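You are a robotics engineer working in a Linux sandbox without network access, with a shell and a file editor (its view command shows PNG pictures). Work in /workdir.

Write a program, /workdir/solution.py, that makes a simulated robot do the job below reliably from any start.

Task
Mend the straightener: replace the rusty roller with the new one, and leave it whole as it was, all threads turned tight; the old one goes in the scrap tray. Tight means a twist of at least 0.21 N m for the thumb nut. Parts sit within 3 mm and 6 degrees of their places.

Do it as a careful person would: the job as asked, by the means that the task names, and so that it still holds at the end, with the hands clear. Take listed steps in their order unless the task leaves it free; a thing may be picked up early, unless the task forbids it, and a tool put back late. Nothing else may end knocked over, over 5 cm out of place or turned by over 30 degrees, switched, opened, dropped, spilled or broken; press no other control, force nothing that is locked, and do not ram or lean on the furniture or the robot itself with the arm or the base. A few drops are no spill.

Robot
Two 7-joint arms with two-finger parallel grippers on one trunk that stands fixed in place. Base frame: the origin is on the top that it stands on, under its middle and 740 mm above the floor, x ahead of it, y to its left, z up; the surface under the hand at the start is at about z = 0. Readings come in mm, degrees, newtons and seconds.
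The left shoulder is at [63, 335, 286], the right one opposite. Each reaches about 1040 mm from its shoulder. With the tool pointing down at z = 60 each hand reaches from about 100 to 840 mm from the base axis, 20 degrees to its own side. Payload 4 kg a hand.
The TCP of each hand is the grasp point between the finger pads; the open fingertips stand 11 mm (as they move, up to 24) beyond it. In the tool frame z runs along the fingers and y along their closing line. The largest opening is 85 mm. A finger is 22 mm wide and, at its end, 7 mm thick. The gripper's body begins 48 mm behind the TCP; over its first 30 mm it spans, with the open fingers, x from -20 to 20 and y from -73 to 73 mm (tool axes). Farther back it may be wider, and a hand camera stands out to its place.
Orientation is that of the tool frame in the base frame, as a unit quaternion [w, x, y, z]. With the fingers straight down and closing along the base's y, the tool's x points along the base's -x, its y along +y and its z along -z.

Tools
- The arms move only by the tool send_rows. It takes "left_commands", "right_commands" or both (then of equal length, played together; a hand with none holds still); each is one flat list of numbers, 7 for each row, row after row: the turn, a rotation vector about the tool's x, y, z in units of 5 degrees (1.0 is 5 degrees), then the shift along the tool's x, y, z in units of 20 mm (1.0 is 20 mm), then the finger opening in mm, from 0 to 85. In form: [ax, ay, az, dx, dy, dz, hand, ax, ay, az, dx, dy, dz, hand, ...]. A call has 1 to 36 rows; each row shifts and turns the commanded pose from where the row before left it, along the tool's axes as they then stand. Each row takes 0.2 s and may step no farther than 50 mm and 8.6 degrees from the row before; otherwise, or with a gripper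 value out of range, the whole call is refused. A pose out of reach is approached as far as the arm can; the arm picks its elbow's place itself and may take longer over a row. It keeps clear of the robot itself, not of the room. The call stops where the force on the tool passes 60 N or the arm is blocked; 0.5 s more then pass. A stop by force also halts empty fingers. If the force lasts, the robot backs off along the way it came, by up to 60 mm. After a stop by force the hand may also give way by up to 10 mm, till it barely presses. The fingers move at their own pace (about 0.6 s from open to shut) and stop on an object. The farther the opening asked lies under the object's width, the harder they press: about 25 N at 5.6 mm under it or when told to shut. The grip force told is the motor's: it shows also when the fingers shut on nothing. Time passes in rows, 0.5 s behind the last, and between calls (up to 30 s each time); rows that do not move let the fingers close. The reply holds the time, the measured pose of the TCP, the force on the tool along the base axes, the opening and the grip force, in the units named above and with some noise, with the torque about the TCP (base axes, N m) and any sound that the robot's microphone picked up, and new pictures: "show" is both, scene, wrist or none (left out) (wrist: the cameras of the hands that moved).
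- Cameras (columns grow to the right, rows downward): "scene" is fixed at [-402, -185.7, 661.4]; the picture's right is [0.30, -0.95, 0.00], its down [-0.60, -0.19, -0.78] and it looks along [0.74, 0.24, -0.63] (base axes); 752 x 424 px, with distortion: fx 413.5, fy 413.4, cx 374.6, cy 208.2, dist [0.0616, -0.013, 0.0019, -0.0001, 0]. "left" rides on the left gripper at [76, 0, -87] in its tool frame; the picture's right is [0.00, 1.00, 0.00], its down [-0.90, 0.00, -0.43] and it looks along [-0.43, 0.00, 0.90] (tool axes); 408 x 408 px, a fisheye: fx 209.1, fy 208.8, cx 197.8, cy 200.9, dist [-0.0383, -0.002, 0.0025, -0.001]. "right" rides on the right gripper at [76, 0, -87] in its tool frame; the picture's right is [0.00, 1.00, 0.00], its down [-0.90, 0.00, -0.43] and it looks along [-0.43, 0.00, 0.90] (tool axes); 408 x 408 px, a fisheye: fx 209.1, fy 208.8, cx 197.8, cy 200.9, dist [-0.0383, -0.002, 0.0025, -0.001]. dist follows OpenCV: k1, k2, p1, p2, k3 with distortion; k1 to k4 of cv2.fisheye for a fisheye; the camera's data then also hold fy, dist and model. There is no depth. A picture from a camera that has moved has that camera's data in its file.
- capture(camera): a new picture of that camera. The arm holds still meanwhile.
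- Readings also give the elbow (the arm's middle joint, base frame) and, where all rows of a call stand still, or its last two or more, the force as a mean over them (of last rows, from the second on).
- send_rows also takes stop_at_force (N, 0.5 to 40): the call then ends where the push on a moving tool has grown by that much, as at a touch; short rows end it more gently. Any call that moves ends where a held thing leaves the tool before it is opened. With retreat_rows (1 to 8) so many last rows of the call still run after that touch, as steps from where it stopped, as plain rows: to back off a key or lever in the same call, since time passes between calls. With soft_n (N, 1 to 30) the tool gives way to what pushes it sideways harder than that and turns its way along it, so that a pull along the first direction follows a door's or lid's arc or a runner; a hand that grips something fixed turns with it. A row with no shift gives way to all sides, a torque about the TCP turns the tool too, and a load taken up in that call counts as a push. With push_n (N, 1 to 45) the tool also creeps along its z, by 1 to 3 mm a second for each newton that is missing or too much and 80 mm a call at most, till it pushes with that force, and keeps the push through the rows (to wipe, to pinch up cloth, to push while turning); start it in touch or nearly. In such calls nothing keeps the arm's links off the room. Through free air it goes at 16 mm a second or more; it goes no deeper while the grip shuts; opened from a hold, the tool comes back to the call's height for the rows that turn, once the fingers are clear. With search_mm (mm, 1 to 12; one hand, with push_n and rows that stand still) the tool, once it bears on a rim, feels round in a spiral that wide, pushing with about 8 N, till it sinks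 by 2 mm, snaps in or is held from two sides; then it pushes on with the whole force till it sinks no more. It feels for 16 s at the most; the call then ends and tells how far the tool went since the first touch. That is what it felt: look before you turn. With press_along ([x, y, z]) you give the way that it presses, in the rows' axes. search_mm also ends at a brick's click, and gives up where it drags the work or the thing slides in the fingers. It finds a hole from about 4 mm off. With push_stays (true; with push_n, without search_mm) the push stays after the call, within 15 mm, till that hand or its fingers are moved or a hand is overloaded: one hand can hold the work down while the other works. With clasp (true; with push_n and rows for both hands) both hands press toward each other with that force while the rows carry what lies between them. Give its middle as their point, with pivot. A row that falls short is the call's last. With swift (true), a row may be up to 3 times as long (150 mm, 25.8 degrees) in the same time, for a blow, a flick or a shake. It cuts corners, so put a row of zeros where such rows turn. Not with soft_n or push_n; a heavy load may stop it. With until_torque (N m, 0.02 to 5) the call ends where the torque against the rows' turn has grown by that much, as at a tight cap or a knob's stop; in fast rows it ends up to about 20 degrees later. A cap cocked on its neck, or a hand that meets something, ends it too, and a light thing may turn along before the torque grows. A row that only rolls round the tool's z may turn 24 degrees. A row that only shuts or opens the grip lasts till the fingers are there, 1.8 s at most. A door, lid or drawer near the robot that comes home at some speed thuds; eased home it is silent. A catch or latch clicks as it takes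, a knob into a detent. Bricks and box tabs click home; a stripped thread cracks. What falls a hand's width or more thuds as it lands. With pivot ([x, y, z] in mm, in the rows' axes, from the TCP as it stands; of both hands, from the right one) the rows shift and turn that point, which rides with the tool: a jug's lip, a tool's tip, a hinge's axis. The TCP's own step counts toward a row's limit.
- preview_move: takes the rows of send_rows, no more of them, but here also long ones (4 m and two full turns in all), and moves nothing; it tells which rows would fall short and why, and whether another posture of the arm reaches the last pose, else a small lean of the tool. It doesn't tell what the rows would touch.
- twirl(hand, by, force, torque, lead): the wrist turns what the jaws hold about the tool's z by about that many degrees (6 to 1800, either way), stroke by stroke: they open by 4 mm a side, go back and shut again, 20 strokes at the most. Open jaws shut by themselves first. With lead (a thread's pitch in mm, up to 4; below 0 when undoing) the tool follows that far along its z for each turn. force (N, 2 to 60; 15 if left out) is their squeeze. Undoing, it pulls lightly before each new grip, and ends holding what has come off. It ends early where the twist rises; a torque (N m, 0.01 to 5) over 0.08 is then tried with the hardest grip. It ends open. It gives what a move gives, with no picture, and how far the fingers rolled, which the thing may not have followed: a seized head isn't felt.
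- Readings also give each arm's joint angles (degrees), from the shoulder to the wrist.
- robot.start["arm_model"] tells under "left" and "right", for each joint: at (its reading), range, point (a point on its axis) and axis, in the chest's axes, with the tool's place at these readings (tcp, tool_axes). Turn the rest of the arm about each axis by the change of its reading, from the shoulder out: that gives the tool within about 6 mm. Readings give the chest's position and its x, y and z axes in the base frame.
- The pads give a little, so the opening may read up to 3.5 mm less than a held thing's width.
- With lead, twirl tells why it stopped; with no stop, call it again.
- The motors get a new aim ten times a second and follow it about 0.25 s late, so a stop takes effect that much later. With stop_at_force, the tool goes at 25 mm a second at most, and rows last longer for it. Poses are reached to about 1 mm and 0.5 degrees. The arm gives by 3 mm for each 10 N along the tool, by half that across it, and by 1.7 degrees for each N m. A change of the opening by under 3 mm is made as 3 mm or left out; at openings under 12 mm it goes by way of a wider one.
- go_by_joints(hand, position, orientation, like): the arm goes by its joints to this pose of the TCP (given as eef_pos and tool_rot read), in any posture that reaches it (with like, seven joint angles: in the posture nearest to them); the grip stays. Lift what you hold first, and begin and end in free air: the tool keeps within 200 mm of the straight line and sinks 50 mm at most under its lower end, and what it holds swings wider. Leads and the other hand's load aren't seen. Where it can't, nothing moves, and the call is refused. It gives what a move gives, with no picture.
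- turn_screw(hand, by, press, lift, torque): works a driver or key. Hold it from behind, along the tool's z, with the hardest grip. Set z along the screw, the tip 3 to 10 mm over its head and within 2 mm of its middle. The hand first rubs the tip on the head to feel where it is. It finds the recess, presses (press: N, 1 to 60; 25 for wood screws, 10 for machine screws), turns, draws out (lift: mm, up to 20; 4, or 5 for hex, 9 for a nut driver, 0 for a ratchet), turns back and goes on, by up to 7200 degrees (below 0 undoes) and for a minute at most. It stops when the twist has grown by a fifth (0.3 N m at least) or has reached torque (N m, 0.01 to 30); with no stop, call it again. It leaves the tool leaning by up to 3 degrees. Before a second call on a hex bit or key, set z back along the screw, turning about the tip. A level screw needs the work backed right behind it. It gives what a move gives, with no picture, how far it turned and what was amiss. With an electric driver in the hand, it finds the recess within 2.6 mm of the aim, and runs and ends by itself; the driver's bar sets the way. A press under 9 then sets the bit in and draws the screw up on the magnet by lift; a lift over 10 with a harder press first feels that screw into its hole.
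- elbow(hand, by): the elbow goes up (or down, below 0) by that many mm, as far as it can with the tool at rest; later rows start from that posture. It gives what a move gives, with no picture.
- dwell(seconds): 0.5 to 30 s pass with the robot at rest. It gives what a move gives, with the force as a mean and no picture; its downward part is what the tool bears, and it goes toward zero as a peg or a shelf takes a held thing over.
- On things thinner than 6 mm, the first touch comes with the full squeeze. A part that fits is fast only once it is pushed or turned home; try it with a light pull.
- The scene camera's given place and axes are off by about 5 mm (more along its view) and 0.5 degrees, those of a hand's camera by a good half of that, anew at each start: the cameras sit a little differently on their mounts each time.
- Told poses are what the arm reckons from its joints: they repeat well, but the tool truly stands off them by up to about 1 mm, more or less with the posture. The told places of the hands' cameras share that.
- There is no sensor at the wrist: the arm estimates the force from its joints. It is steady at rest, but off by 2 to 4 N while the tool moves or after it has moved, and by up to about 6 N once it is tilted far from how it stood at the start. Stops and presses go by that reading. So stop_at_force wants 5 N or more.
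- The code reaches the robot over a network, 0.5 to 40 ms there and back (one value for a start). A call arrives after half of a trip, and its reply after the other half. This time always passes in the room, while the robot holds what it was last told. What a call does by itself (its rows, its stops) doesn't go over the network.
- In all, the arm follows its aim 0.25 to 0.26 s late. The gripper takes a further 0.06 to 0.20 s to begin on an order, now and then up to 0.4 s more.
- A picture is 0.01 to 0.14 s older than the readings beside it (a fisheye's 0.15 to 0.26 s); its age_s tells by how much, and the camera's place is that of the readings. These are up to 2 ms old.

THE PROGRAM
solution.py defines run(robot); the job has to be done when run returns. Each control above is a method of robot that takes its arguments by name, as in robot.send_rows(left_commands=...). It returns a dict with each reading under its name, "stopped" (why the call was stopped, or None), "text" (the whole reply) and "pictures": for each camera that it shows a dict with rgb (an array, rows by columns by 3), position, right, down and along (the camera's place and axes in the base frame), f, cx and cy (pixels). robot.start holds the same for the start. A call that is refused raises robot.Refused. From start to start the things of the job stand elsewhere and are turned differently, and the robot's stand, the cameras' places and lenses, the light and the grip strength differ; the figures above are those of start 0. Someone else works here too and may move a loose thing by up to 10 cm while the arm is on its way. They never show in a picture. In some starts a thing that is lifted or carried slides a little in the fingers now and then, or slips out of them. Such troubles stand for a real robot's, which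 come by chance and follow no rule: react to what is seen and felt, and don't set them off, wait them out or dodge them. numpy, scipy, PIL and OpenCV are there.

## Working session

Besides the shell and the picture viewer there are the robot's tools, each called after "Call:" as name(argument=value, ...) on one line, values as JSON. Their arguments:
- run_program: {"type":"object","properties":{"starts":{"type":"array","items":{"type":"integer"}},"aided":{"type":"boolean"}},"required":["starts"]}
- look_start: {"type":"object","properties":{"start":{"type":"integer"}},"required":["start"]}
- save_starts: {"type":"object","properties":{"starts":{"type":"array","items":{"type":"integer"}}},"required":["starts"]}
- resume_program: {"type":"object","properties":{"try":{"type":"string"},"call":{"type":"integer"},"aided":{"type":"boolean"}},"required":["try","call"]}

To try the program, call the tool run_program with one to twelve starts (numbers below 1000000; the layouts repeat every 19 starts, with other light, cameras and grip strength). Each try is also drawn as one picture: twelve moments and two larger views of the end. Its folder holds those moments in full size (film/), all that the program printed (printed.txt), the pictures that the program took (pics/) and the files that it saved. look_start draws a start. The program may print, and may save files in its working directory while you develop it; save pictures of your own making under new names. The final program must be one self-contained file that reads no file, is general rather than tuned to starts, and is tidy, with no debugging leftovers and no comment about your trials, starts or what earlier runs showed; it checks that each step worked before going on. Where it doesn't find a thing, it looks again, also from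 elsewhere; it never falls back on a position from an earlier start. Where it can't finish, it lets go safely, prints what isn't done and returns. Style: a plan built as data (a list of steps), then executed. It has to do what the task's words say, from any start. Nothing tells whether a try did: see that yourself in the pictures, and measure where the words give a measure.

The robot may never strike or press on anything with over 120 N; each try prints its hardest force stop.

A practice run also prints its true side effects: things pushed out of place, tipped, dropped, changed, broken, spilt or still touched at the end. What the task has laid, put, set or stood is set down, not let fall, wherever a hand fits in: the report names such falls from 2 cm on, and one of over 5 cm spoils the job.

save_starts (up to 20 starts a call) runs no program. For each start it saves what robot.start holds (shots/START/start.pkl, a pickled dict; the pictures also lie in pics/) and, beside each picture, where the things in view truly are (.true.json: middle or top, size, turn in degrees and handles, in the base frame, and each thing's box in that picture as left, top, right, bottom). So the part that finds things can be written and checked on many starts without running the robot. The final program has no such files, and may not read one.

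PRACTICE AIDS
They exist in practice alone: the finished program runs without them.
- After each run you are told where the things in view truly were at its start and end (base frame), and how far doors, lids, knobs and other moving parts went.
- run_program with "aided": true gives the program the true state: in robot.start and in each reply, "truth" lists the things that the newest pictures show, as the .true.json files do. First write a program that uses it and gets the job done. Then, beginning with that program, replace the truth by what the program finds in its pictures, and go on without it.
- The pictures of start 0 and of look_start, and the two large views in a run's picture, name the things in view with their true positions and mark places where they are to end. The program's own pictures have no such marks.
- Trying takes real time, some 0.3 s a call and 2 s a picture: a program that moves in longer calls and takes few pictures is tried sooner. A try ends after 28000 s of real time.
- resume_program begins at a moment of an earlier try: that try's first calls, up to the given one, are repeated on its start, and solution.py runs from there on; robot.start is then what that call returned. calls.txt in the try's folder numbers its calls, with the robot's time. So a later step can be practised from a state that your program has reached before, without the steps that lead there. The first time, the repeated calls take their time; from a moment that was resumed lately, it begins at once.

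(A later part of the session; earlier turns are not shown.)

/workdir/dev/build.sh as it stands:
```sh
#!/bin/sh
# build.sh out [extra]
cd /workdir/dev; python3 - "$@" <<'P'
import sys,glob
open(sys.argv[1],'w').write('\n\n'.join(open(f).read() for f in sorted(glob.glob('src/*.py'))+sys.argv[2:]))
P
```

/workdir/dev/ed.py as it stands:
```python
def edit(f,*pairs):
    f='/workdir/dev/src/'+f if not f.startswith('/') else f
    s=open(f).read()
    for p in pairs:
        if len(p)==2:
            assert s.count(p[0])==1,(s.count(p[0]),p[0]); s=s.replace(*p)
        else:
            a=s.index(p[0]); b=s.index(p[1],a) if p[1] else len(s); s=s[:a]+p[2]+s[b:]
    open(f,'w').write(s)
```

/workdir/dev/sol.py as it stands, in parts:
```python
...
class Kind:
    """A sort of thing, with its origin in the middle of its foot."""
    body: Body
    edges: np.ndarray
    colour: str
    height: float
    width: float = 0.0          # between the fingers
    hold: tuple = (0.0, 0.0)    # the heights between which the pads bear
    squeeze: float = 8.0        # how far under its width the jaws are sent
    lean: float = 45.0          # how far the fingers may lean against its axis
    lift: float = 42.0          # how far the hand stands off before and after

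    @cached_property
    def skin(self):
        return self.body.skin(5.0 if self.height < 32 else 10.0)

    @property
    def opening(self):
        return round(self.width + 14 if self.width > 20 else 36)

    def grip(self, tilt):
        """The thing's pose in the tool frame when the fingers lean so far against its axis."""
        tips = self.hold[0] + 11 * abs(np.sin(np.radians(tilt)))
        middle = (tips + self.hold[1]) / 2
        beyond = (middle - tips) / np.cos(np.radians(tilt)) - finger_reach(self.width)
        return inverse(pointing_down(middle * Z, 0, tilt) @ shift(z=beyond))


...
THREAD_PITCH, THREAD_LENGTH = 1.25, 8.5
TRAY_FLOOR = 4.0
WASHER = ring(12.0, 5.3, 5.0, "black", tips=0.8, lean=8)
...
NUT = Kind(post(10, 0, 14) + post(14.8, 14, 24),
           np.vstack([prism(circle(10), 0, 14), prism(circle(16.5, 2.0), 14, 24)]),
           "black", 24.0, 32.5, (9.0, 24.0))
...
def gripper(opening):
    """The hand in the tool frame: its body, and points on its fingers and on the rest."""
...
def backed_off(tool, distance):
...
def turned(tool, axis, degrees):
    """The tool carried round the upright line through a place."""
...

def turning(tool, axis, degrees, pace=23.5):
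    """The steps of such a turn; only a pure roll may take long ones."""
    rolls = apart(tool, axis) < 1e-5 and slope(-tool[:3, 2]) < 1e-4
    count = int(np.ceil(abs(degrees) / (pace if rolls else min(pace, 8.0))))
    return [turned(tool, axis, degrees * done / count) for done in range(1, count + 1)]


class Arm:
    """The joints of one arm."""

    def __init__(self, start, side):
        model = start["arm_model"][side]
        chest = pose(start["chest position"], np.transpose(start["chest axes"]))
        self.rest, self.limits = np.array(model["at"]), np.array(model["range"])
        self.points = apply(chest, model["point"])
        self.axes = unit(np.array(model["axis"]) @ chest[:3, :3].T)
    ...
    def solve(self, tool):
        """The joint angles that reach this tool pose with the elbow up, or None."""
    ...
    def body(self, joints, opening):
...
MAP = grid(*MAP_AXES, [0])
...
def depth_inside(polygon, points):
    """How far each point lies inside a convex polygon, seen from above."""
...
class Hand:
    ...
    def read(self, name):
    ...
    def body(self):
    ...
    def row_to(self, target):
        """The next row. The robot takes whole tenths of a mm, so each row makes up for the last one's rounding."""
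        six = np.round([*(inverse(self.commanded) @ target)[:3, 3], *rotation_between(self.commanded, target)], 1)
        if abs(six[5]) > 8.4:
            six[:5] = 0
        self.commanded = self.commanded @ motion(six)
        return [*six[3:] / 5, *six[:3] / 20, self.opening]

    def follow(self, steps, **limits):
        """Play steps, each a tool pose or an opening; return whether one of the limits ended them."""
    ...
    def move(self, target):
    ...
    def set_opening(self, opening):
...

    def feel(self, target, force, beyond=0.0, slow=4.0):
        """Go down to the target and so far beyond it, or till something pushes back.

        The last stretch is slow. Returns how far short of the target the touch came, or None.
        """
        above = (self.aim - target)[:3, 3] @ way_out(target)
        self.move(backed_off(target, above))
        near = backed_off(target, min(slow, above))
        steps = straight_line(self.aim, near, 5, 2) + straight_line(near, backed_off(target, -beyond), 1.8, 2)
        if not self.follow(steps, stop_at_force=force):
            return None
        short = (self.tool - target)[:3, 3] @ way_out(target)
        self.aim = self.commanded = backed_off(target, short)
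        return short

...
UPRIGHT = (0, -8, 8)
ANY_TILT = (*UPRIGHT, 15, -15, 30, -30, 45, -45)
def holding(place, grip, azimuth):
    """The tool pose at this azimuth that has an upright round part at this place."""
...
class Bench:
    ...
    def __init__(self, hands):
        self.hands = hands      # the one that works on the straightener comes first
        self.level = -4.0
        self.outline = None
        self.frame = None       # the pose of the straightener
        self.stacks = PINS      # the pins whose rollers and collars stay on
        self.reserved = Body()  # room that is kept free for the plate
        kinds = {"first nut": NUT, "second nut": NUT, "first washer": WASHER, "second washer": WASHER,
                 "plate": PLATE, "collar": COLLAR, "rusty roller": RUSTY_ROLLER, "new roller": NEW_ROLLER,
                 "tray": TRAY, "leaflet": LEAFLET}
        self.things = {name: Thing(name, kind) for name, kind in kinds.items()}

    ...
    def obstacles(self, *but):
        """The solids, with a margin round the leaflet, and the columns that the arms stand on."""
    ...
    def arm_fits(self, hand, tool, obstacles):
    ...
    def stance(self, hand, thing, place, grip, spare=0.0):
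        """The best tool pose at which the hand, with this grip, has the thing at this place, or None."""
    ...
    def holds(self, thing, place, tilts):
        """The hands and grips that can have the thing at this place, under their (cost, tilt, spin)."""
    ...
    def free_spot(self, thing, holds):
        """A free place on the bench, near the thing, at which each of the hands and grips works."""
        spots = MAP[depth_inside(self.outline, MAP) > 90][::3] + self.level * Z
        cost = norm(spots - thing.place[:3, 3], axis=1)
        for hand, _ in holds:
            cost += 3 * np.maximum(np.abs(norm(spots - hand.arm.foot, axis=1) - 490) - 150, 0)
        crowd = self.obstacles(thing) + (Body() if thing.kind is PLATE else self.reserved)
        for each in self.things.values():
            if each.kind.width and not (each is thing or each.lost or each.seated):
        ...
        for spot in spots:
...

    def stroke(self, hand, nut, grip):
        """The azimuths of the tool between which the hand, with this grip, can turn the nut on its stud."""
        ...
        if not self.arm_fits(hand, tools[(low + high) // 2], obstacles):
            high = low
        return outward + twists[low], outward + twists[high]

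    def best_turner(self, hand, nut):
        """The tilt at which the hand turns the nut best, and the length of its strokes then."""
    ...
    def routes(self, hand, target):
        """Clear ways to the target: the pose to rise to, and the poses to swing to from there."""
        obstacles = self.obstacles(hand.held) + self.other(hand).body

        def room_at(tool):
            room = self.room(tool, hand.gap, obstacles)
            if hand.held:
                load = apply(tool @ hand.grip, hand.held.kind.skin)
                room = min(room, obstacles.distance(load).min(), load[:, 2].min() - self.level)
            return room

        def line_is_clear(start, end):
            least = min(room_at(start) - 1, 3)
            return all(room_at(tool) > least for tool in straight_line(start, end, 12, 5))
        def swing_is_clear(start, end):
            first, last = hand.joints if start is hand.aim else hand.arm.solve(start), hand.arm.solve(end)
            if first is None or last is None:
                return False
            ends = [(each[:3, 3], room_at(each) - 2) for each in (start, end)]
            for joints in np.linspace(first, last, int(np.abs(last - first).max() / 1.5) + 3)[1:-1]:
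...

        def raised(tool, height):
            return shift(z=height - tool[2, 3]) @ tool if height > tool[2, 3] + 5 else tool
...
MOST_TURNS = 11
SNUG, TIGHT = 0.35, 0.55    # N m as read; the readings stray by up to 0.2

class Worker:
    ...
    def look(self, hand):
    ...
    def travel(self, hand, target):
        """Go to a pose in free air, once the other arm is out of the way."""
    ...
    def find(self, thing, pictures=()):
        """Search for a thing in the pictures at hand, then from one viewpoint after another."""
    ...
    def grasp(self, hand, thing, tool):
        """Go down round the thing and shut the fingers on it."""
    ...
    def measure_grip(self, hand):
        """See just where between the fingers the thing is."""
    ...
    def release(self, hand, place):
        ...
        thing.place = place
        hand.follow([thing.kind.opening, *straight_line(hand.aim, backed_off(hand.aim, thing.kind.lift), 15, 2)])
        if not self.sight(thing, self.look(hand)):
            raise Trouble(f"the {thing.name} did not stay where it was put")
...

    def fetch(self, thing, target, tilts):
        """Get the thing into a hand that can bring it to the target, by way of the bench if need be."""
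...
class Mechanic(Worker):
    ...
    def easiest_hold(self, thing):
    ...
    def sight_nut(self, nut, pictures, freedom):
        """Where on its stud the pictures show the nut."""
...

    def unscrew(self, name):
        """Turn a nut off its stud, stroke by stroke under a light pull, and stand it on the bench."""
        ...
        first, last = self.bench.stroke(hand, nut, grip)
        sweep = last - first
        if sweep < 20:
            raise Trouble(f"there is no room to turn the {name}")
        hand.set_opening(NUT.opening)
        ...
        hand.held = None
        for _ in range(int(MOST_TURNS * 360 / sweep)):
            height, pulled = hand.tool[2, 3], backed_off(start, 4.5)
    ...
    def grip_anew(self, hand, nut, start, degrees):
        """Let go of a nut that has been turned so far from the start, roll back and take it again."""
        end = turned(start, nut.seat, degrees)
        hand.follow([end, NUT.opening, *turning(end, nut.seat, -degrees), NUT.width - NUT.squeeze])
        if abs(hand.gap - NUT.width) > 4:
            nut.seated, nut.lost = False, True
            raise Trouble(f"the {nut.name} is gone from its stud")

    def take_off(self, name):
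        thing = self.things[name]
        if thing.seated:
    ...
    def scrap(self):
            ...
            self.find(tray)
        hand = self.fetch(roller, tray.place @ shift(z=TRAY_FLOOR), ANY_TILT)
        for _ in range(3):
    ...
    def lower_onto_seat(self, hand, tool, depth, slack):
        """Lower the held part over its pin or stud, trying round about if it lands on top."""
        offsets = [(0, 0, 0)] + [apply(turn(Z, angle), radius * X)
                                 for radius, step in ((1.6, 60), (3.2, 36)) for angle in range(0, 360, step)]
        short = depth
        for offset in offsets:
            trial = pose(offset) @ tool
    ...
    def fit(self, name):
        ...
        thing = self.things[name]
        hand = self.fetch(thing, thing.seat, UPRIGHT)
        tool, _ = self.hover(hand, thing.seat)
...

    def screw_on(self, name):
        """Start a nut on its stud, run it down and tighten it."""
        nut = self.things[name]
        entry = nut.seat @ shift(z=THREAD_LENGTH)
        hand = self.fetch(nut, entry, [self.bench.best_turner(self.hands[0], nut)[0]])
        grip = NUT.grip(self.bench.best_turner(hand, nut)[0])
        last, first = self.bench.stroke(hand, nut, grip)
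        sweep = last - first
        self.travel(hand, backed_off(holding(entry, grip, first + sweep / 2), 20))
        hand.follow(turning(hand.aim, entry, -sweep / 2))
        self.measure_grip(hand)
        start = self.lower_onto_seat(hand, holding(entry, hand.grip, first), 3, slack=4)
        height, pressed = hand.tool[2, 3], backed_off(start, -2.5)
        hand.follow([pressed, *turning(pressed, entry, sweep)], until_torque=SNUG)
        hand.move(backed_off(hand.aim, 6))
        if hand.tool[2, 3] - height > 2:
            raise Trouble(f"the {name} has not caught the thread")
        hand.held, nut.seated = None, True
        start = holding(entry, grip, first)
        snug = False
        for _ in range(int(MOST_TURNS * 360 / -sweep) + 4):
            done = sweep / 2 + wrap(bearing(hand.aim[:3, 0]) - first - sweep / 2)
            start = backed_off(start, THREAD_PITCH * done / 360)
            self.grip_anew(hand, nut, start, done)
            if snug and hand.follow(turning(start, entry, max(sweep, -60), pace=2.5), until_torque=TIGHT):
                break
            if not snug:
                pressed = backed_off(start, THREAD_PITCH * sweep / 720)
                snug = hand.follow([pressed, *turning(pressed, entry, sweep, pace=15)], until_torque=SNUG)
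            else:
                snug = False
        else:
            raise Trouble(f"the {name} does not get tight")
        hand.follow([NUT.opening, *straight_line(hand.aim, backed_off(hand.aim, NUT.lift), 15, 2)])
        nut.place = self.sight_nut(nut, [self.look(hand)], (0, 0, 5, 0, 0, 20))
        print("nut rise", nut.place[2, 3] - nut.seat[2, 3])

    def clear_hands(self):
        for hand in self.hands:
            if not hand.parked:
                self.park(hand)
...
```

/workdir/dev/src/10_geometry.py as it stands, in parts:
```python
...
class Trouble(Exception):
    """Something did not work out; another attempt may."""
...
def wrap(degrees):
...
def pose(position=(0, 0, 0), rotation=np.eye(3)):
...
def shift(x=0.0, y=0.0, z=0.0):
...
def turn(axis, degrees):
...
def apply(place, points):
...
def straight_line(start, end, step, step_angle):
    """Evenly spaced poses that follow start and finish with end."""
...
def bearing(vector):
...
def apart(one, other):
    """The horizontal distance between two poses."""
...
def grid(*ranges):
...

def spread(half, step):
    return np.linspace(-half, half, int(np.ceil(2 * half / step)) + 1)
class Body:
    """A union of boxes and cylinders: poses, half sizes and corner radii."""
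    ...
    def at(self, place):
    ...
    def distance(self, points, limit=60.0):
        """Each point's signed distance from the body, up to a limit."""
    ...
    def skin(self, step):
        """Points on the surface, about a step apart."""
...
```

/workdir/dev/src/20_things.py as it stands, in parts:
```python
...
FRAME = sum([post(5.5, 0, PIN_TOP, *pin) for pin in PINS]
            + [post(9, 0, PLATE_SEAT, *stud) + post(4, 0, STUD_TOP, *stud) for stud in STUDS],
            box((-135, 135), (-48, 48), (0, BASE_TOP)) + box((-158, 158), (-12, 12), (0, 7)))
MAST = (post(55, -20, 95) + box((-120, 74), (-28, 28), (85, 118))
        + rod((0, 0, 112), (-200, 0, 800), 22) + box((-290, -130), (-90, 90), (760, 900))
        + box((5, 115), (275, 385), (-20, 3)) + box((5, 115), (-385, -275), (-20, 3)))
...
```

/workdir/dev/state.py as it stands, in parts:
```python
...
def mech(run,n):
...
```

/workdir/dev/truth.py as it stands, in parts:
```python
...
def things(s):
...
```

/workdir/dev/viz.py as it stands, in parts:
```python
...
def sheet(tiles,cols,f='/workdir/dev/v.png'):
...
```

```bash
cd /workdir/dev && cat > e.py <<'E'
from ed import edit
edit('10_geometry.py',('def spread(','''def rosette(*rings):
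    """Level offsets: none, then so many round each ring of (radius, count)."""
    return [0 * X] + [apply(turn(Z, 360 * number / count), radius * X)
                      for radius, count in rings for number in range(count)]


def spread('''))
edit('25_arm.py',('def turning(','class Arm','''def turning(tool, axis, degrees):
    """The steps of such a turn, slow enough for the wrist to make it without swinging the elbow."""
    count = int(np.ceil(abs(degrees) / 8.0))
    return [turned(tool, axis, degrees * done / count) for done in range(1, count + 1)]


'''))
edit('50_hand.py',('''        if abs(six[5]) > 8.4:
            six[:5] = 0
''',''),
('''    @property
    def joints(self):''','''    @property
    def twist(self):
        """The clockwise twist, seen from above, that the tool exerts (N m, with an unknown offset)."""
        return -self.read("ft_torque")[2]

    @property
    def joints(self):'''))
edit('60_bench.py',
('''        self.reserved = Body()  # room that is kept free for the plate
''','''        self.reserved = Body()  # room that is kept free for the plate
        self.shunned = Body()   # places that turned out not to be free
'''),
('crowd = self.obstacles(thing) + (','crowd = self.obstacles(thing) + self.shunned + ('),
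('''        """Clear ways to the target: the pose to rise to, and the poses to swing to from there."""''',
'''        """Clear ways to the target: straight out to one pose, by the joints to another, and straight in."""'''),
('''        def room_at(tool):''','''        def line_is''','''        def room_at(tool):
            lowest = gripper(round(hand.gap))[1]
            room = self.room(tool, hand.gap, obstacles)
            if hand.held:
                lowest = apply(hand.grip, hand.held.kind.skin)
                room = min(room, obstacles.distance(apply(tool, lowest)).min())
            return min(room, apply(tool, lowest)[:, 2].min() - self.level - 22)

'''),
('        def raised(tool, height):',None,'''        def gate(tool, height):
            rise = max(height - tool[2, 3], 0) * Z
            options = [pose(rise + aside) @ tool for aside in rosette((45, 8), (90, 12))]
            for option in sorted(options, key=lambda each: 0.03 * apart(each, tool) - min(room_at(each), 18)):
                if self.arm_fits(hand, option, obstacles) and line_is_clear(tool, option):
                    return option
            return None

        for height in self.level + np.array([0, 100, 130, 160, 200, 260, 340, 420]):
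            start, end = gate(hand.aim, height), gate(target, height)
            if start is not None and end is not None and swing_is_clear(start, end):
                yield start, end
'''),
('''            first, last = hand.joints if start is hand.aim else hand.arm.solve(start), hand.arm.solve(end)
            if first is None or last is None:
                return False
''','''            first = hand.joints if np.allclose(start, hand.aim) else hand.arm.solve(start)
            last = hand.arm.solve(end)
'''),
('''                if self.arm_fits(hand, option, obstacles) and line_is_clear(tool, option):''',
'''                here = tool is hand.aim and np.allclose(option, tool)
                if here or self.arm_fits(hand, option, obstacles) and line_is_clear(tool, option):'''))
edit('70_job.py',
('SNUG, TIGHT = 0.35, 0.55    # N m as read; the readings stray by up to 0.2','SNUG, TIGHT = 0.35, 0.5     # N m as read: 0.21 are asked for, and the readings stray by up to 0.2'),
('    def screw_on(','    def clear_hands','''    def screw_on(self, name):
        """Start a nut on its stud, run it down and tighten it."""
        nut, hand = self.things[name], self.hands[0]
        tilt, _ = self.bench.best_turner(hand, nut)
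        grip = NUT.grip(tilt)
        last, first = self.bench.stroke(hand, nut, grip)
        sweep = last - first
        if nut.seated:
            start = self.grasp_nut(hand, nut, grip, first, sweep)
        else:
            entry = nut.seat @ shift(z=THREAD_LENGTH)
            self.fetch(nut, {(abs(tilt), tilt, 0): (hand, grip)})
            start = holding(entry, grip, first)
            self.catch_thread(hand, entry, first, sweep)
        snug = False
        for _ in range(int(MOST_TURNS * 360 / -sweep) + 4):
            done = sweep / 2 + wrap(bearing(hand.aim[:3, 0]) - first - sweep / 2)
            start = backed_off(start, THREAD_PITCH * done / 360)
            unloaded = self.grip_anew(hand, nut, start, done)
            if snug and self.tighten(hand, nut, unloaded, sweep):
                break
            pressed = backed_off(start, THREAD_PITCH * sweep / 720)
            snug = not snug and hand.follow([pressed, *turning(pressed, nut.seat, sweep)], until_torque=SNUG)
        else:
            raise Trouble(f"the {name} does not get tight")
        hand.let_go(NUT)
        nut.place = self.sight_nut(nut, [self.look(hand)], (0, 0, 5, 0, 0, 20))
        if nut.place[2, 3] - nut.seat[2, 3] > 2.5:
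            self.unscrew(name)
            raise Trouble(f"the {name} jammed before it was home")

    def catch_thread(self, hand, entry, first, sweep):
        """Set the held nut on its stud, turn it one stroke under a light push, and try it with a light pull."""
        nut = hand.held
        self.travel(hand, backed_off(holding(entry, hand.grip, first + sweep / 2), 20))
        hand.follow(turning(hand.aim, entry, -sweep / 2))
        self.measure_grip(hand)
        start = self.lower_onto_seat(hand, holding(entry, hand.grip, first), 3, slack=4)
        height, pressed = hand.tool[2, 3], backed_off(start, -2.5)
        hand.follow([pressed, *turning(pressed, entry, sweep)], until_torque=2 * SNUG)
        hand.move(shift(z=height + 3.5 - hand.aim[2, 3]) @ hand.aim)
        if hand.tool[2, 3] - height > 2:
            raise Trouble(f"the {nut.name} has not caught the thread")
        hand.held, nut.seated = None, True

    def tighten(self, hand, nut, unloaded, sweep):
        """Turn on by small steps, reading the twist at rest; return whether it has reached TIGHT."""
        for _ in range(min(int(-sweep / 3), 15)):
            hand.move(turned(hand.aim, nut.seat, -3))
            if hand.twist - unloaded > TIGHT:
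                return True
        return False

'''),
('''        sweep = last - first
        if sweep < 20:''','''        for _ in range(int(MOST_TURNS * 360 / sweep)):''','''        sweep = last - first
        start = self.grasp_nut(hand, nut, grip, first, sweep)
'''),
('    def unscrew(','''    def grasp_nut(self, hand, nut, grip, first, sweep):
        """See a nut on its stud from both ends of the stroke, and grasp it; return the tool's pose."""
        hand.set_opening(NUT.opening)
        self.travel(hand, backed_off(holding(nut.seat, grip, first + sweep / 2), NUT.lift))
        pictures = []
        for degrees in (sweep / 2, -sweep):
            hand.follow(turning(hand.aim, nut.seat, degrees))
            pictures.append(self.look(hand))
        nut.place = self.sight_nut(nut, pictures, (2, 2, 3, 0, 0, 20))
        washer = self.things[nut.name.replace("nut", "washer")]
        nut.seat = shift(*nut.place[:2, 3], nut.seat[2, 3])
        washer.place = washer.seat = nut.seat @ shift(z=-WASHER.height)
        start = holding(nut.place, grip, first)
        self.grasp(hand, nut, start)
        hand.held = None
        return start

    def unscrew('''),
('''        """Let go of a nut that has been turned so far from the start, roll back and take it again."""
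        end = turned(start, nut.seat, degrees)
        hand.follow([end, NUT.opening, *turning(end, nut.seat, -degrees), NUT.width - NUT.squeeze])
''','''        """Let go of a nut that has been turned so far from the start, roll back and take it again.

        Returns the twist that the empty hand reads after it has turned clockwise.
        """
        end = turned(start, nut.seat, degrees)
        hand.follow([end, NUT.opening, *turning(end, nut.seat, 2 - degrees), NUT.opening, NUT.opening, start])
        unloaded = hand.twist
        hand.set_opening(NUT.width - NUT.squeeze)
'''),
('''is gone from its stud")
''','''is gone from its stud")
        return unloaded
'''),
('''        hand.follow([thing.kind.opening, *straight_line(hand.aim, backed_off(hand.aim, thing.kind.lift), 15, 2)])
''','''        hand.let_go(thing.kind)
'''),
('    def fetch(','        both = ','''    def fetch(self, thing, there):
        """Get the thing into a hand with one of these holds, by way of the bench if need be."""
        if thing.lost:
            self.find(thing)
        here = self.bench.holds(thing, thing.place, UPRIGHT if thing.seated else ANY_TILT)
        if not here or not there:
            raise Trouble(f"no hand can move the {thing.name}")
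'''),
('self.fetch(roller, tray.place @ shift(z=TRAY_FLOOR), ANY_TILT)','self.fetch(roller, self.bench.holds(roller, tray.place @ shift(z=TRAY_FLOOR), ANY_TILT))'),
('self.fetch(thing, thing.seat, UPRIGHT)','self.fetch(thing, self.bench.holds(thing, thing.seat, UPRIGHT))'),
('''        offsets = [(0, 0, 0)] +''','''        short = depth''',''),
('for offset in offsets:','for offset in rosette((1.6, 6), (3.2, 10)):'))
edit('60_bench.py',('''            high = low
''','''            high = low
'''))
edit('50_hand.py',('''    def feel(''','''    def let_go(self, kind):
        self.follow([kind.opening, *straight_line(self.aim, backed_off(self.aim, kind.lift), 15, 2)])

    def feel('''))
E
python3 e.py && ./build.sh sol.py && cat > t.py <<'E'
from state import *
for run,name,up,J in (('017_start0','plate',42,[68, 28, -3, 105, 2, 48, 49]),('017_start1','rusty roller',62,[22, 34, 1, 101, -1, 45, -35])):
    m=mech(run,27 if name=='plate' else 36); b=m.bench; h=m.hands[0]; t=b.things[name]
    h.aim=backed_off(h.aim,up); h.readings[h.side+'_joint angles']=J; t.seated=False
    t0=time.time()
    pl=b.free_spot(t,[(h,h.grip)]) if name=='plate' else b.things['tray'].place@shift(z=4)
    tool=backed_off(b.stance(h,t,pl,h.grip),up); print(h.aim[:3,3],pl[:3,3],bearing(pl[:3,0]),time.time()-t0)
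    for s,e in b.routes(h,tool): print(s[:3,3],e[:3,3],time.time()-t0)
E
python3 t.py; grep -n "torque" ../runs/017_start1/log.txt | cut -c1-150; grep -B3 -m2 "torque" ../runs/017_start1/log.txt | cut -c1-150
```

```text
[203.1 -73.6 137.5] [ -88.  -200.    -0.1] -75.8252771692312 0.17141389846801758
[484.7 163.6 105.5] [746.87 125.74  -3.8 ] 17.15774631606223 0.05702471733093262
[484.7 163.6 122.2] [746.84 170.75 122.2 ] 0.22694611549377441
[484.7 163.6 152.2] [746.84 170.75 152.2 ] 0.3059234619140625
[484.7 163.6 192.2] [715.02 157.57 192.2 ] 0.38007307052612305
[484.7 163.6 252.2] [701.84 125.75 252.2 ] 0.4599027633666992
[484.7 163.6 332.2] [668.9  170.75 332.2 ] 0.5397434234619141
511:  #413 831.5 l se screw_on<attempt [557.4, 182.5, 99.4] [-1.5, -0.9, -0.2] -0.34 32.8 [5, 42, -19, 88, 16, 53, 79] {'stopped': 'stopped in row 15 
513:  #415 838.3 l se screw_on<attempt [557.1, 182.0, 97.7] [-3.8, -3.2, 2.9] 0.06 32.0 [49, 53, 60, 90, -49, 67, -57] {'stopped': 'stopped in row 3 (
562:  #458 974.8 l se screw_on<attempt [340.7, 125.2, 98.0] [-2.7, 0.3, -1.7] -0.24 32.8 [57, 26, 27, 123, -20, 36, 95] {'stopped': 'stopped in row 15
564:  #460 981.2 l se screw_on<attempt [340.7, 125.7, 97.5] [-0.9, -1.8, 3.0] -0.24 32.0 [88, 57, 89, 124, -62, 72, -31] {'stopped': 'stopped in row 3
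  #410 818.6 l se grip_anew<screw_on [557.3, 183.2, 100.8] [-0.9, -1.7, -1.0] 0.15 32.0 [50, 55, 64, 89, -52, 70, -60] 
  #411 822.2 l se screw_on<attempt [557.2, 182.1, 100.2] [-2.0, -4.0, -2.2] -0.03 32.0 [4, 42, -20, 88, 17, 53, 87] 
  #412 827.7 l se grip_anew<screw_on [557.4, 182.8, 100.2] [0.8, -0.6, -1.1] 0.21 32.8 [50, 54, 62, 89, -50, 68, -61] 
  #413 831.5 l se screw_on<attempt [557.4, 182.5, 99.4] [-1.5, -0.9, -0.2] -0.34 32.8 [5, 42, -19, 88, 16, 53, 79] {'stopped': 'stopped in row 15 (lef
  #414 836.8 l se grip_anew<screw_on [557.1, 181.9, 97.9] [-2.7, -3.7, 0.8] -0.18 32.5 [49, 54, 62, 90, -50, 68, -62] 
  #415 838.3 l se screw_on<attempt [557.1, 182.0, 97.7] [-3.8, -3.2, 2.9] 0.06 32.0 [49, 53, 60, 90, -49, 67, -57] {'stopped': 'stopped in row 3 (left
```

```bash
cd /workdir/dev && cat >> state.py <<'E'
def topview(b,extra=(),text='',k=0.5):
    xs,ys=np.arange(950,-300,-1/k),np.arange(700,-700,-1/k); P=grid(xs,ys,[0]); im=np.full((len(P),3),60,np.uint8)
    im[depth_inside(b.outline,P)>0]=(150,170,200)
    def paint(body,col):
        for pl,sz in zip(body.poses,body.sizes):
            pts=Body(pl,sz).skin(10); pts=pts[pts[:,2]<400]
            if len(pts): cv2.fillConvexPoly(im,cv2.convexHull(np.column_stack([(700-pts[:,1])*k,(950-pts[:,0])*k]).astype(np.int32)),col)
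    im=im.reshape(len(xs),len(ys),3)
    paint(b.reserved,(190,210,160)); paint(MAST+b.hands[0].arm.column+b.hands[1].arm.column,(90,90,90)); paint(FRAME.at(b.frame),(0,120,0))
    C=dict(black=(0,0,0),yellow=(230,200,0),steel=(255,255,255),rust=(140,60,0),red=(220,0,0),paper=(235,235,235))
    for t in sorted([t for t in b.things.values() if not t.lost],key=lambda t:t.place[2,3]): paint(t.kind.body.at(t.place),C[t.kind.colour])
    for e in extra: paint(e,(255,0,255))
    cv2.putText(im,text+' '+b.hands[0].side,(4,14),0,.5,(0,255,0)); return im
E
cat > t.py <<'E'
from state import *
T=[]
for run,n in (('017_start0',27),('017_start13',19),('017_start1',36)):
    m=mech(run,n); T.append(topview(m.bench,text=run,k=.45))
sheet(T,3)
E
python3 t.py
```

```text
(no output)
```

View /workdir/dev/v.png

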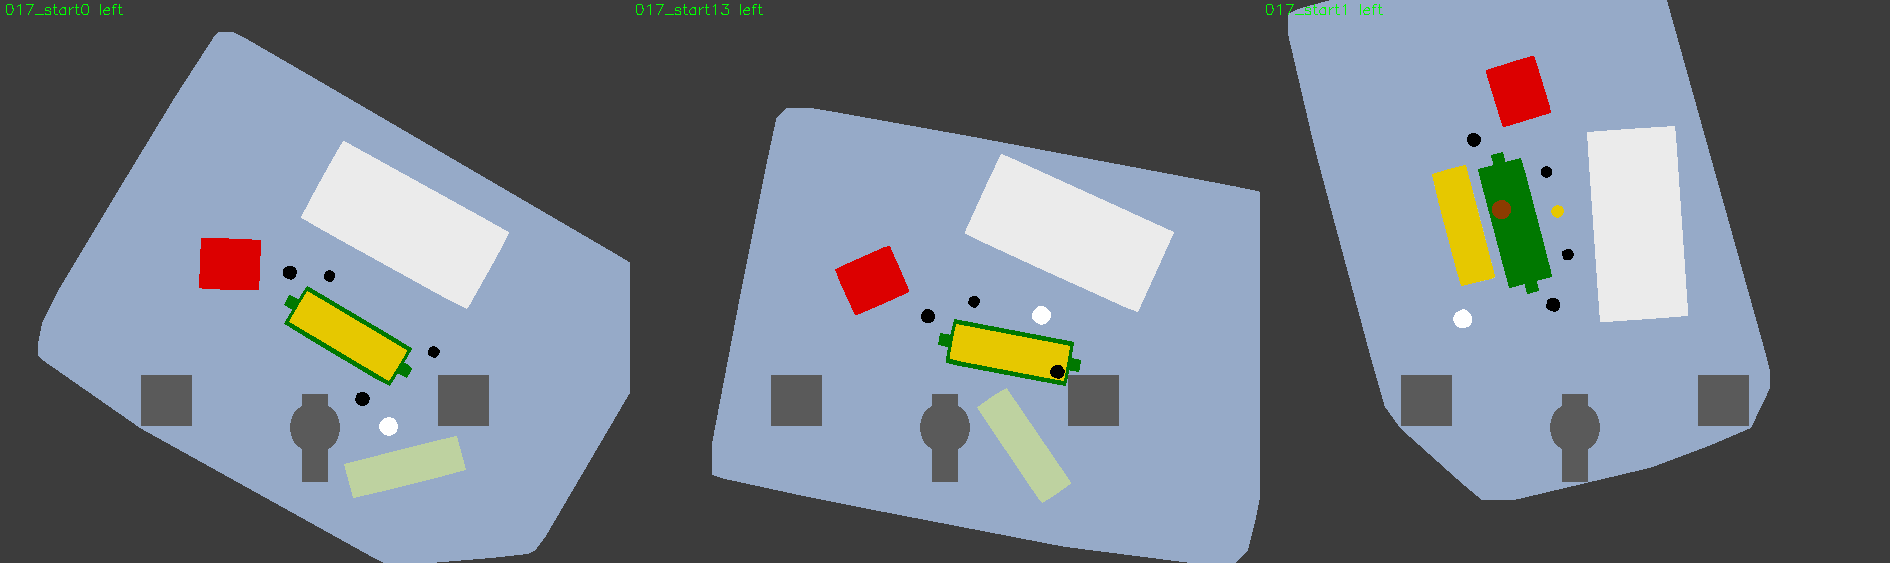

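```bash
cd /workdir/dev && cat > e.py <<'E'
from ed import edit
edit('60_bench.py',
('''        """A free place on the bench, near the thing, at which each of the hands and grips works."""
        spots = MAP[depth_inside(self.outline, MAP) > 90][::3]''','''        """A free place near the thing and ahead of the mast, at which each of the hands and grips works."""
        spots = MAP[(depth_inside(self.outline, MAP) > 90) & (MAP[:, 0] > 140)][::3]'''))
E
python3 e.py && ./build.sh sol.py && ./build.sh ../solution.py debug.py && cat > t.py <<'E'
from state import *
for run,n in (('017_start0',27),('017_start13',19),('017_start1',20)):
    m=mech(run,n); t0=time.time(); t=m.things['plate']; pl=m.bench.free_spot(t,[m.easiest_hold(t)]); print(pl[:3,3],bearing(pl[:3,0]),time.time()-t0)
E
python3 t.py
```

```text
[576.   80.   -0.1] -30.8252771692312 0.257274866104126
[440.   64.   -6.3] -145.85686088509289 0.18218684196472168
[448.  248.   -7.8] -165.30909483410446 0.12194013595581055
```

Call:
run_program(starts=[13,0,2,3,5,16], aided=true)

```text
start 13: the program ran to its end; ended at 2371 s after 1760 calls; force stops 0; side effects: none; picture: runs/018_start13/film.png
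truly, at the start (base frame, mm): roller middle [202.0, -75.0, 28.0], turned -101.0 degrees; roller middle [188.0, -148.0, 28.0], turned -101.0 degrees; roller middle [174.0, -220.0, 28.0], turned -101.0 degrees; roller middle [246.0, -214.0, 8.0], turned 102.0 degrees; roller middle [138.0, -176.0, 28.0], turned -101.0 degrees; bridge plate middle [166.0, -144.0, 70.0], turned -101.0 degrees; black washer middle [166.0, -29.0, 63.0], turned -101.0 degrees; black washer middle [124.0, -250.0, 63.0], turned -101.0 degrees; thumb nut middle [166.0, -29.0, 81.0], turned -137.0 degrees; thumb nut middle [124.0, -250.0, 80.0], turned -101.0 degrees; rusty roller middle [152.0, -103.0, 28.0], turned -101.0 degrees; scrap top [328.0, 166.0, -3.0], turned -67.0 degrees; leaflet middle [434.0, -276.0, 126.0], turned -114.0 degrees; scrap tray middle [328.0, 166.0, 11.0], turned -67.0 degrees
truly, at the end (base frame, mm): roller middle [202.0, -75.0, 28.0], turned -101.0 degrees; roller middle [188.0, -148.0, 28.0], turned -101.0 degrees; roller middle [174.0, -220.0, 28.0], turned -101.0 degrees; roller middle [151.0, -103.0, 28.0], turned 109.0 degrees; roller middle [138.0, -176.0, 28.0], turned -101.0 degrees; bridge plate middle [166.0, -144.0, 70.0], turned -101.0 degrees; black washer middle [165.0, -29.0, 63.0], turned -102.0 degrees; thumb nut middle [166.0, -29.0, 80.0], turned -35.0 degrees; thumb nut middle [232.0, -305.0, 7.0], turned 121.0 degrees; rusty roller middle [326.0, 162.0, 12.0], turned -34.0 degrees; scrap top [328.0, 166.0, -3.0], turned -67.0 degrees; scrap tray middle [328.0, 166.0, 11.0], turned -67.0 degrees; leaflet middle [434.0, -276.0, 126.0], turned -114.0 degrees
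While trying to screw the first nut tight: the first nut does not get tight
While trying to screw the first nut tight: the first nut does not get tight
While trying to screw the first nut tight: the first nut does not get tight
While trying to screw the first nut tight: the first nut does not get tight
While trying to screw the first nut tight: the first nut does not get tight
While trying to screw the first nut tight: the first nut does not get tight
Not done: screw the first nut tight; screw the second nut tight; take the hands clear
cpu 32.8

start 0: the program ran to its end; ended at 2283 s after 1721 calls; force stops 0; side effects: none; picture: runs/018_start0/film.png
truly, at the start (base frame, mm): roller middle [260.0, -21.0, 35.0], turned -120.0 degrees; roller middle [222.0, -85.0, 35.0], turned -120.0 degrees; roller middle [184.0, -149.0, 35.0], turned -120.0 degrees; roller middle [4.0, -164.0, 15.0], turned -61.0 degrees; roller middle [165.0, -95.0, 35.0], turned -120.0 degrees; bridge plate middle [203.0, -74.0, 77.0], turned -120.0 degrees; black washer middle [241.0, 34.0, 70.0], turned -120.0 degrees; black washer middle [127.0, -159.0, 70.0], turned -120.0 degrees; thumb nut middle [241.0, 34.0, 86.0], turned -120.0 degrees; thumb nut middle [127.0, -159.0, 89.0], turned -151.0 degrees; rusty roller middle [203.0, -31.0, 35.0], turned -120.0 degrees; scrap top [364.0, 188.0, 4.0], turned -92.0 degrees; leaflet middle [447.0, -196.0, 132.0], turned -119.0 degrees; scrap tray middle [364.0, 188.0, 17.0], turned -92.0 degrees
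truly, at the end (base frame, mm): roller middle [222.0, -85.0, 35.0], turned -120.0 degrees; roller middle [184.0, -149.0, 35.0], turned -120.0 degrees; roller middle [203.0, -31.0, 35.0], turned -2.0 degrees; roller middle [165.0, -95.0, 35.0], turned -120.0 degrees; bridge plate middle [203.0, -74.0, 77.0], turned -121.0 degrees; black washer middle [127.0, -159.0, 70.0], turned -121.0 degrees; black washer middle [240.0, 34.0, 70.0], turned -107.0 degrees; thumb nut middle [241.0, 34.0, 86.0], turned -163.0 degrees; thumb nut middle [192.0, -257.0, 13.0], turned -81.0 degrees; rusty roller middle [362.0, 189.0, 19.0], turned -26.0 degrees; scrap top [364.0, 188.0, 4.0], turned -92.0 degrees; scrap tray middle [364.0, 188.0, 17.0], turned -92.0 degrees; leaflet middle [447.0, -196.0, 132.0], turned -119.0 degrees
While trying to put the first washer back: the fingers missed the first washer
While trying to put the second washer back: the second washer is not where it was
While trying to screw the first nut tight: the first nut does not get tight
While trying to screw the first nut tight: the first nut does not get tight
While trying to screw the first nut tight: the first nut does not get tight
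While trying to screw the first nut tight: the first nut does not get tight
While trying to screw the first nut tight: the first nut does not get tight
While trying to screw the first nut tight: the first nut does not get tight
Not done: screw the first nut tight; screw the second nut tight; take the hands clear
cpu 37.6

start 2: the program ran to its end; ended at 2270 s after 1697 calls; force stops 0; side effects: none; picture: runs/018_start2/film.png
truly, at the start (base frame, mm): roller middle [332.0, -43.0, 30.0], turned -87.0 degrees; roller middle [336.0, -117.0, 30.0], turned -87.0 degrees; roller middle [339.0, -191.0, 30.0], turned -87.0 degrees; roller middle [355.0, -301.0, 10.0], turned 136.0 degrees; roller middle [293.0, -156.0, 30.0], turned -87.0 degrees; bridge plate middle [314.0, -118.0, 71.0], turned -87.0 degrees; black washer middle [286.0, -7.0, 65.0], turned -87.0 degrees; black washer middle [297.0, -231.0, 65.0], turned -87.0 degrees; thumb nut middle [286.0, -7.0, 81.0], turned -87.0 degrees; thumb nut middle [297.0, -231.0, 83.0], turned 127.0 degrees; rusty roller middle [290.0, -82.0, 30.0], turned -87.0 degrees; scrap top [311.0, 226.0, -1.0], turned -85.0 degrees; leaflet middle [615.0, -184.0, 127.0], turned -77.0 degrees; scrap tray middle [311.0, 226.0, 12.0], turned -85.0 degrees
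truly, at the end (base frame, mm): roller middle [332.0, -43.0, 30.0], turned -87.0 degrees; roller middle [336.0, -117.0, 30.0], turned -87.0 degrees; roller middle [339.0, -191.0, 30.0], turned -87.0 degrees; roller middle [290.0, -82.0, 30.0], turned 105.0 degrees; roller middle [293.0, -156.0, 30.0], turned -87.0 degrees; bridge plate middle [313.0, -118.0, 71.0], turned -87.0 degrees; black washer middle [286.0, -7.0, 65.0], turned -83.0 degrees; black washer middle [297.0, -230.0, 65.0], turned -89.0 degrees; thumb nut middle [286.0, -7.0, 81.0], turned 132.0 degrees; thumb nut middle [415.0, -201.0, 8.0], turned -123.0 degrees; rusty roller middle [314.0, 228.0, 14.0], turned -28.0 degrees; scrap top [311.0, 226.0, -1.0], turned -85.0 degrees; scrap tray middle [311.0, 226.0, 12.0], turned -85.0 degrees; leaflet middle [615.0, -184.0, 127.0], turned -77.0 degrees
While trying to screw the first nut tight: the first nut does not get tight
While trying to screw the first nut tight: the first nut does not get tight
While trying to screw the first nut tight: the first nut does not get tight
While trying to screw the first nut tight: the first nut does not get tight
While trying to screw the first nut tight: the first nut does not get tight
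While trying to screw the first nut tight: the first nut does not get tight
Not done: screw the first nut tight; screw the second nut tight; take the hands clear
cpu 32.1

start 3: the program ran to its end; ended at 836 s after 454 calls; force stops 0; side effects: none; picture: runs/018_start3/film.png
truly, at the start (base frame, mm): roller middle [249.0, -112.0, 32.0], turned -98.0 degrees; roller middle [238.0, -185.0, 32.0], turned -98.0 degrees; roller middle [228.0, -259.0, 32.0], turned -98.0 degrees; roller middle [116.0, -260.0, 12.0], turned -12.0 degrees; roller middle [190.0, -216.0, 32.0], turned -98.0 degrees; bridge plate middle [217.0, -182.0, 74.0], turned -98.0 degrees; black washer middle [212.0, -68.0, 67.0], turned -98.0 degrees; black washer middle [179.0, -290.0, 67.0], turned -98.0 degrees; thumb nut middle [211.0, -68.0, 85.0], turned 6.0 degrees; thumb nut middle [179.0, -290.0, 84.0], turned 39.0 degrees; rusty roller middle [200.0, -142.0, 32.0], turned -98.0 degrees; scrap top [217.0, 104.0, 1.0], turned -127.0 degrees; leaflet middle [519.0, -313.0, 130.0], turned -103.0 degrees
truly, at the end (base frame, mm): roller middle [249.0, -112.0, 32.0], turned -98.0 degrees; bronze collar middle [249.0, -112.0, 52.0], turned -98.0 degrees; roller middle [238.0, -185.0, 32.0], turned -98.0 degrees; bronze collar middle [238.0, -185.0, 52.0], turned -98.0 degrees; roller middle [201.0, -142.0, 32.0], turned -134.0 degrees; roller middle [190.0, -216.0, 32.0], turned -98.0 degrees; bridge plate middle [217.0, -183.0, 74.0], turned -98.0 degrees; black washer middle [288.0, 8.0, 0.0], turned -83.0 degrees; black washer middle [211.0, -69.0, 68.0], turned -141.0 degrees; thumb nut middle [168.0, 0.0, 11.0], turned -128.0 degrees; thumb nut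 middle [302.0, 38.0, 13.0], turned -158.0 degrees; rusty roller middle [219.0, 103.0, 16.0], turned -56.0 degrees; scrap top [217.0, 104.0, 1.0], turned -127.0 degrees; scrap tray middle [217.0, 104.0, 15.0], turned -127.0 degrees; leaflet middle [519.0, -313.0, 130.0], turned -103.0 degrees
While trying to put the first washer back: the fingers met something on their way round the first washer
While trying to put the first washer back: the fingers met something on their way round the first washer
While trying to put the first washer back: the fingers met something on their way round the first washer
While trying to put the first washer back: the fingers met something on their way round the first washer
While trying to put the second washer back: the second washer is not where it was
While trying to put the second washer back: the fingers met something on their way round the second washer
While trying to put the second washer back: the fingers met something on their way round the second washer
While trying to put the second washer back: the fingers met something on their way round the second washer
While trying to put the second washer back: the fingers met something on their way round the second washer
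While trying to put the second washer back: the fingers met something on their way round the second washer
Not done: put the second washer back; screw the first nut tight; screw the second nut tight; take the hands clear
cpu 44.2

start 5: the program ran to its end; ended at 595 s after 390 calls; force stops 0; side effects: st rusty is still touched; picture: runs/018_start5/film.png
truly, at the start (base frame, mm): roller middle [561.0, 70.0, 25.0], turned -170.0 degrees; roller middle [488.0, 57.0, 25.0], turned -170.0 degrees; roller middle [415.0, 43.0, 25.0], turned -170.0 degrees; roller middle [249.0, -97.0, 5.0], turned 172.0 degrees; roller middle [443.0, 93.0, 25.0], turned -170.0 degrees; bridge plate middle [484.0, 78.0, 67.0], turned -170.0 degrees; black washer middle [590.0, 120.0, 61.0], turned -170.0 degrees; black washer middle [370.0, 80.0, 61.0], turned -170.0 degrees; thumb nut middle [590.0, 120.0, 78.0], turned -163.0 degrees; thumb nut middle [370.0, 80.0, 77.0], turned -170.0 degrees; rusty roller middle [516.0, 107.0, 25.0], turned -170.0 degrees; scrap top [856.0, 185.0, -6.0], turned -172.0 degrees; leaflet middle [485.0, -214.0, 123.0], turned -166.0 degrees
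truly, at the end (base frame, mm): roller middle [561.0, 70.0, 25.0], turned -170.0 degrees; bronze collar middle [561.0, 70.0, 45.0], turned -170.0 degrees; roller middle [488.0, 57.0, 25.0], turned -170.0 degrees; bronze collar middle [488.0, 57.0, 45.0], turned -170.0 degrees; roller middle [415.0, 43.0, 25.0], turned -170.0 degrees; bronze collar middle [415.0, 43.0, 45.0], turned -170.0 degrees; roller middle [249.0, -97.0, 5.0], turned 172.0 degrees; bronze collar middle [488.0, -16.0, -5.0], turned 116.0 degrees; roller middle [443.0, 93.0, 25.0], turned -170.0 degrees; bronze collar middle [443.0, 93.0, 45.0], turned -170.0 degrees; bridge plate middle [440.0, 184.0, 7.0], turned -170.0 degrees; black washer middle [591.0, -8.0, -7.0], turned 145.0 degrees; black washer middle [337.0, -32.0, -7.0], turned 145.0 degrees; thumb nut middle [673.0, 160.0, 4.0], turned 107.0 degrees; thumb nut middle [233.0, 14.0, 4.0], turned 106.0 degrees; rusty roller middle [795.0, 259.0, 232.0], turned 5.0 degrees
While trying to put the rusty roller in the scrap tray: the hand can't bring the rusty roller there
While trying to put the rusty roller in the scrap tray: the left arm finds no clear way
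While trying to put the rusty roller in the scrap tray: the left arm finds no clear way
While trying to put the rusty roller in the scrap tray: the left arm finds no clear way
While trying to put the rusty roller in the scrap tray: the left arm finds no clear way
While trying to put the rusty roller in the scrap tray: the left arm finds no clear way
While trying to let go: the left arm finds no clear way
While trying to let go: the left arm finds no clear way
While trying to let go: the left arm finds no clear way
While trying to let go: the left arm finds no clear way
While trying to let go: the left arm finds no clear way
While trying to let go: the left arm finds no clear way
Not done: put the rusty roller in the scrap tray; fit the new roller; put the collar back; put the plate back; put the first washe
cpu 36.5

start 16: the program ran to its end; ended at 3912 s after 3396 calls; force stops 0; side effects: none; picture: runs/018_start16/film.png
truly, at the start (base frame, mm): roller middle [181.0, 24.0, 32.0], turned -39.0 degrees; roller middle [239.0, -22.0, 32.0], turned -39.0 degrees; roller middle [296.0, -68.0, 32.0], turned -39.0 degrees; roller middle [104.0, -119.0, 12.0], turned 179.0 degrees; roller middle [240.0, -79.0, 32.0], turned -39.0 degrees; bridge plate middle [225.0, -39.0, 74.0], turned -39.0 degrees; black washer middle [124.0, 14.0, 67.0], turned -39.0 degrees; black washer middle [299.0, -126.0, 67.0], turned -39.0 degrees; thumb nut middle [124.0, 14.0, 84.0], turned -37.0 degrees; thumb nut middle [299.0, -126.0, 83.0], turned -39.0 degrees; rusty roller middle [182.0, -33.0, 32.0], turned -39.0 degrees; scrap top [24.0, 189.0, 1.0], turned -40.0 degrees; leaflet middle [424.0, 106.0, 129.0], turned -57.0 degrees
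truly, at the end (base frame, mm): roller middle [181.0, 24.0, 32.0], turned -39.0 degrees; roller middle [239.0, -22.0, 32.0], turned -39.0 degrees; roller middle [296.0, -68.0, 32.0], turned -39.0 degrees; roller middle [182.0, -33.0, 32.0], turned 136.0 degrees; roller middle [240.0, -79.0, 32.0], turned -39.0 degrees; bridge plate middle [225.0, -40.0, 74.0], turned -39.0 degrees; black washer middle [123.0, 14.0, 67.0], turned -48.0 degrees; black washer middle [299.0, -126.0, 67.0], turned -40.0 degrees; thumb nut middle [124.0, 14.0, 83.0], turned 73.0 degrees; thumb nut middle [401.0, -160.0, 10.0], turned -87.0 degrees; rusty roller middle [30.0, 184.0, 16.0], turned 18.0 degrees; scrap top [24.0, 189.0, 1.0], turned -40.0 degrees; scrap tray middle [24.0, 189.0, 14.0], turned -40.0 degrees; leaflet middle [424.0, 106.0, 129.0], turned -57.0 degrees
While trying to fit the new roller: the right arm fell short of its aim
While trying to screw the first nut tight: the first nut does not get tight
While trying to screw the first nut tight: the first nut does not get tight
While trying to screw the first nut tight: the first nut does not get tight
While trying to screw the first nut tight: the first nut does not get tight
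While trying to screw the first nut tight: the first nut does not get tight
While trying to screw the first nut tight: the first nut does not get tight
Not done: screw the first nut tight; screw the second nut tight; take the hands clear
cpu 39.6
```

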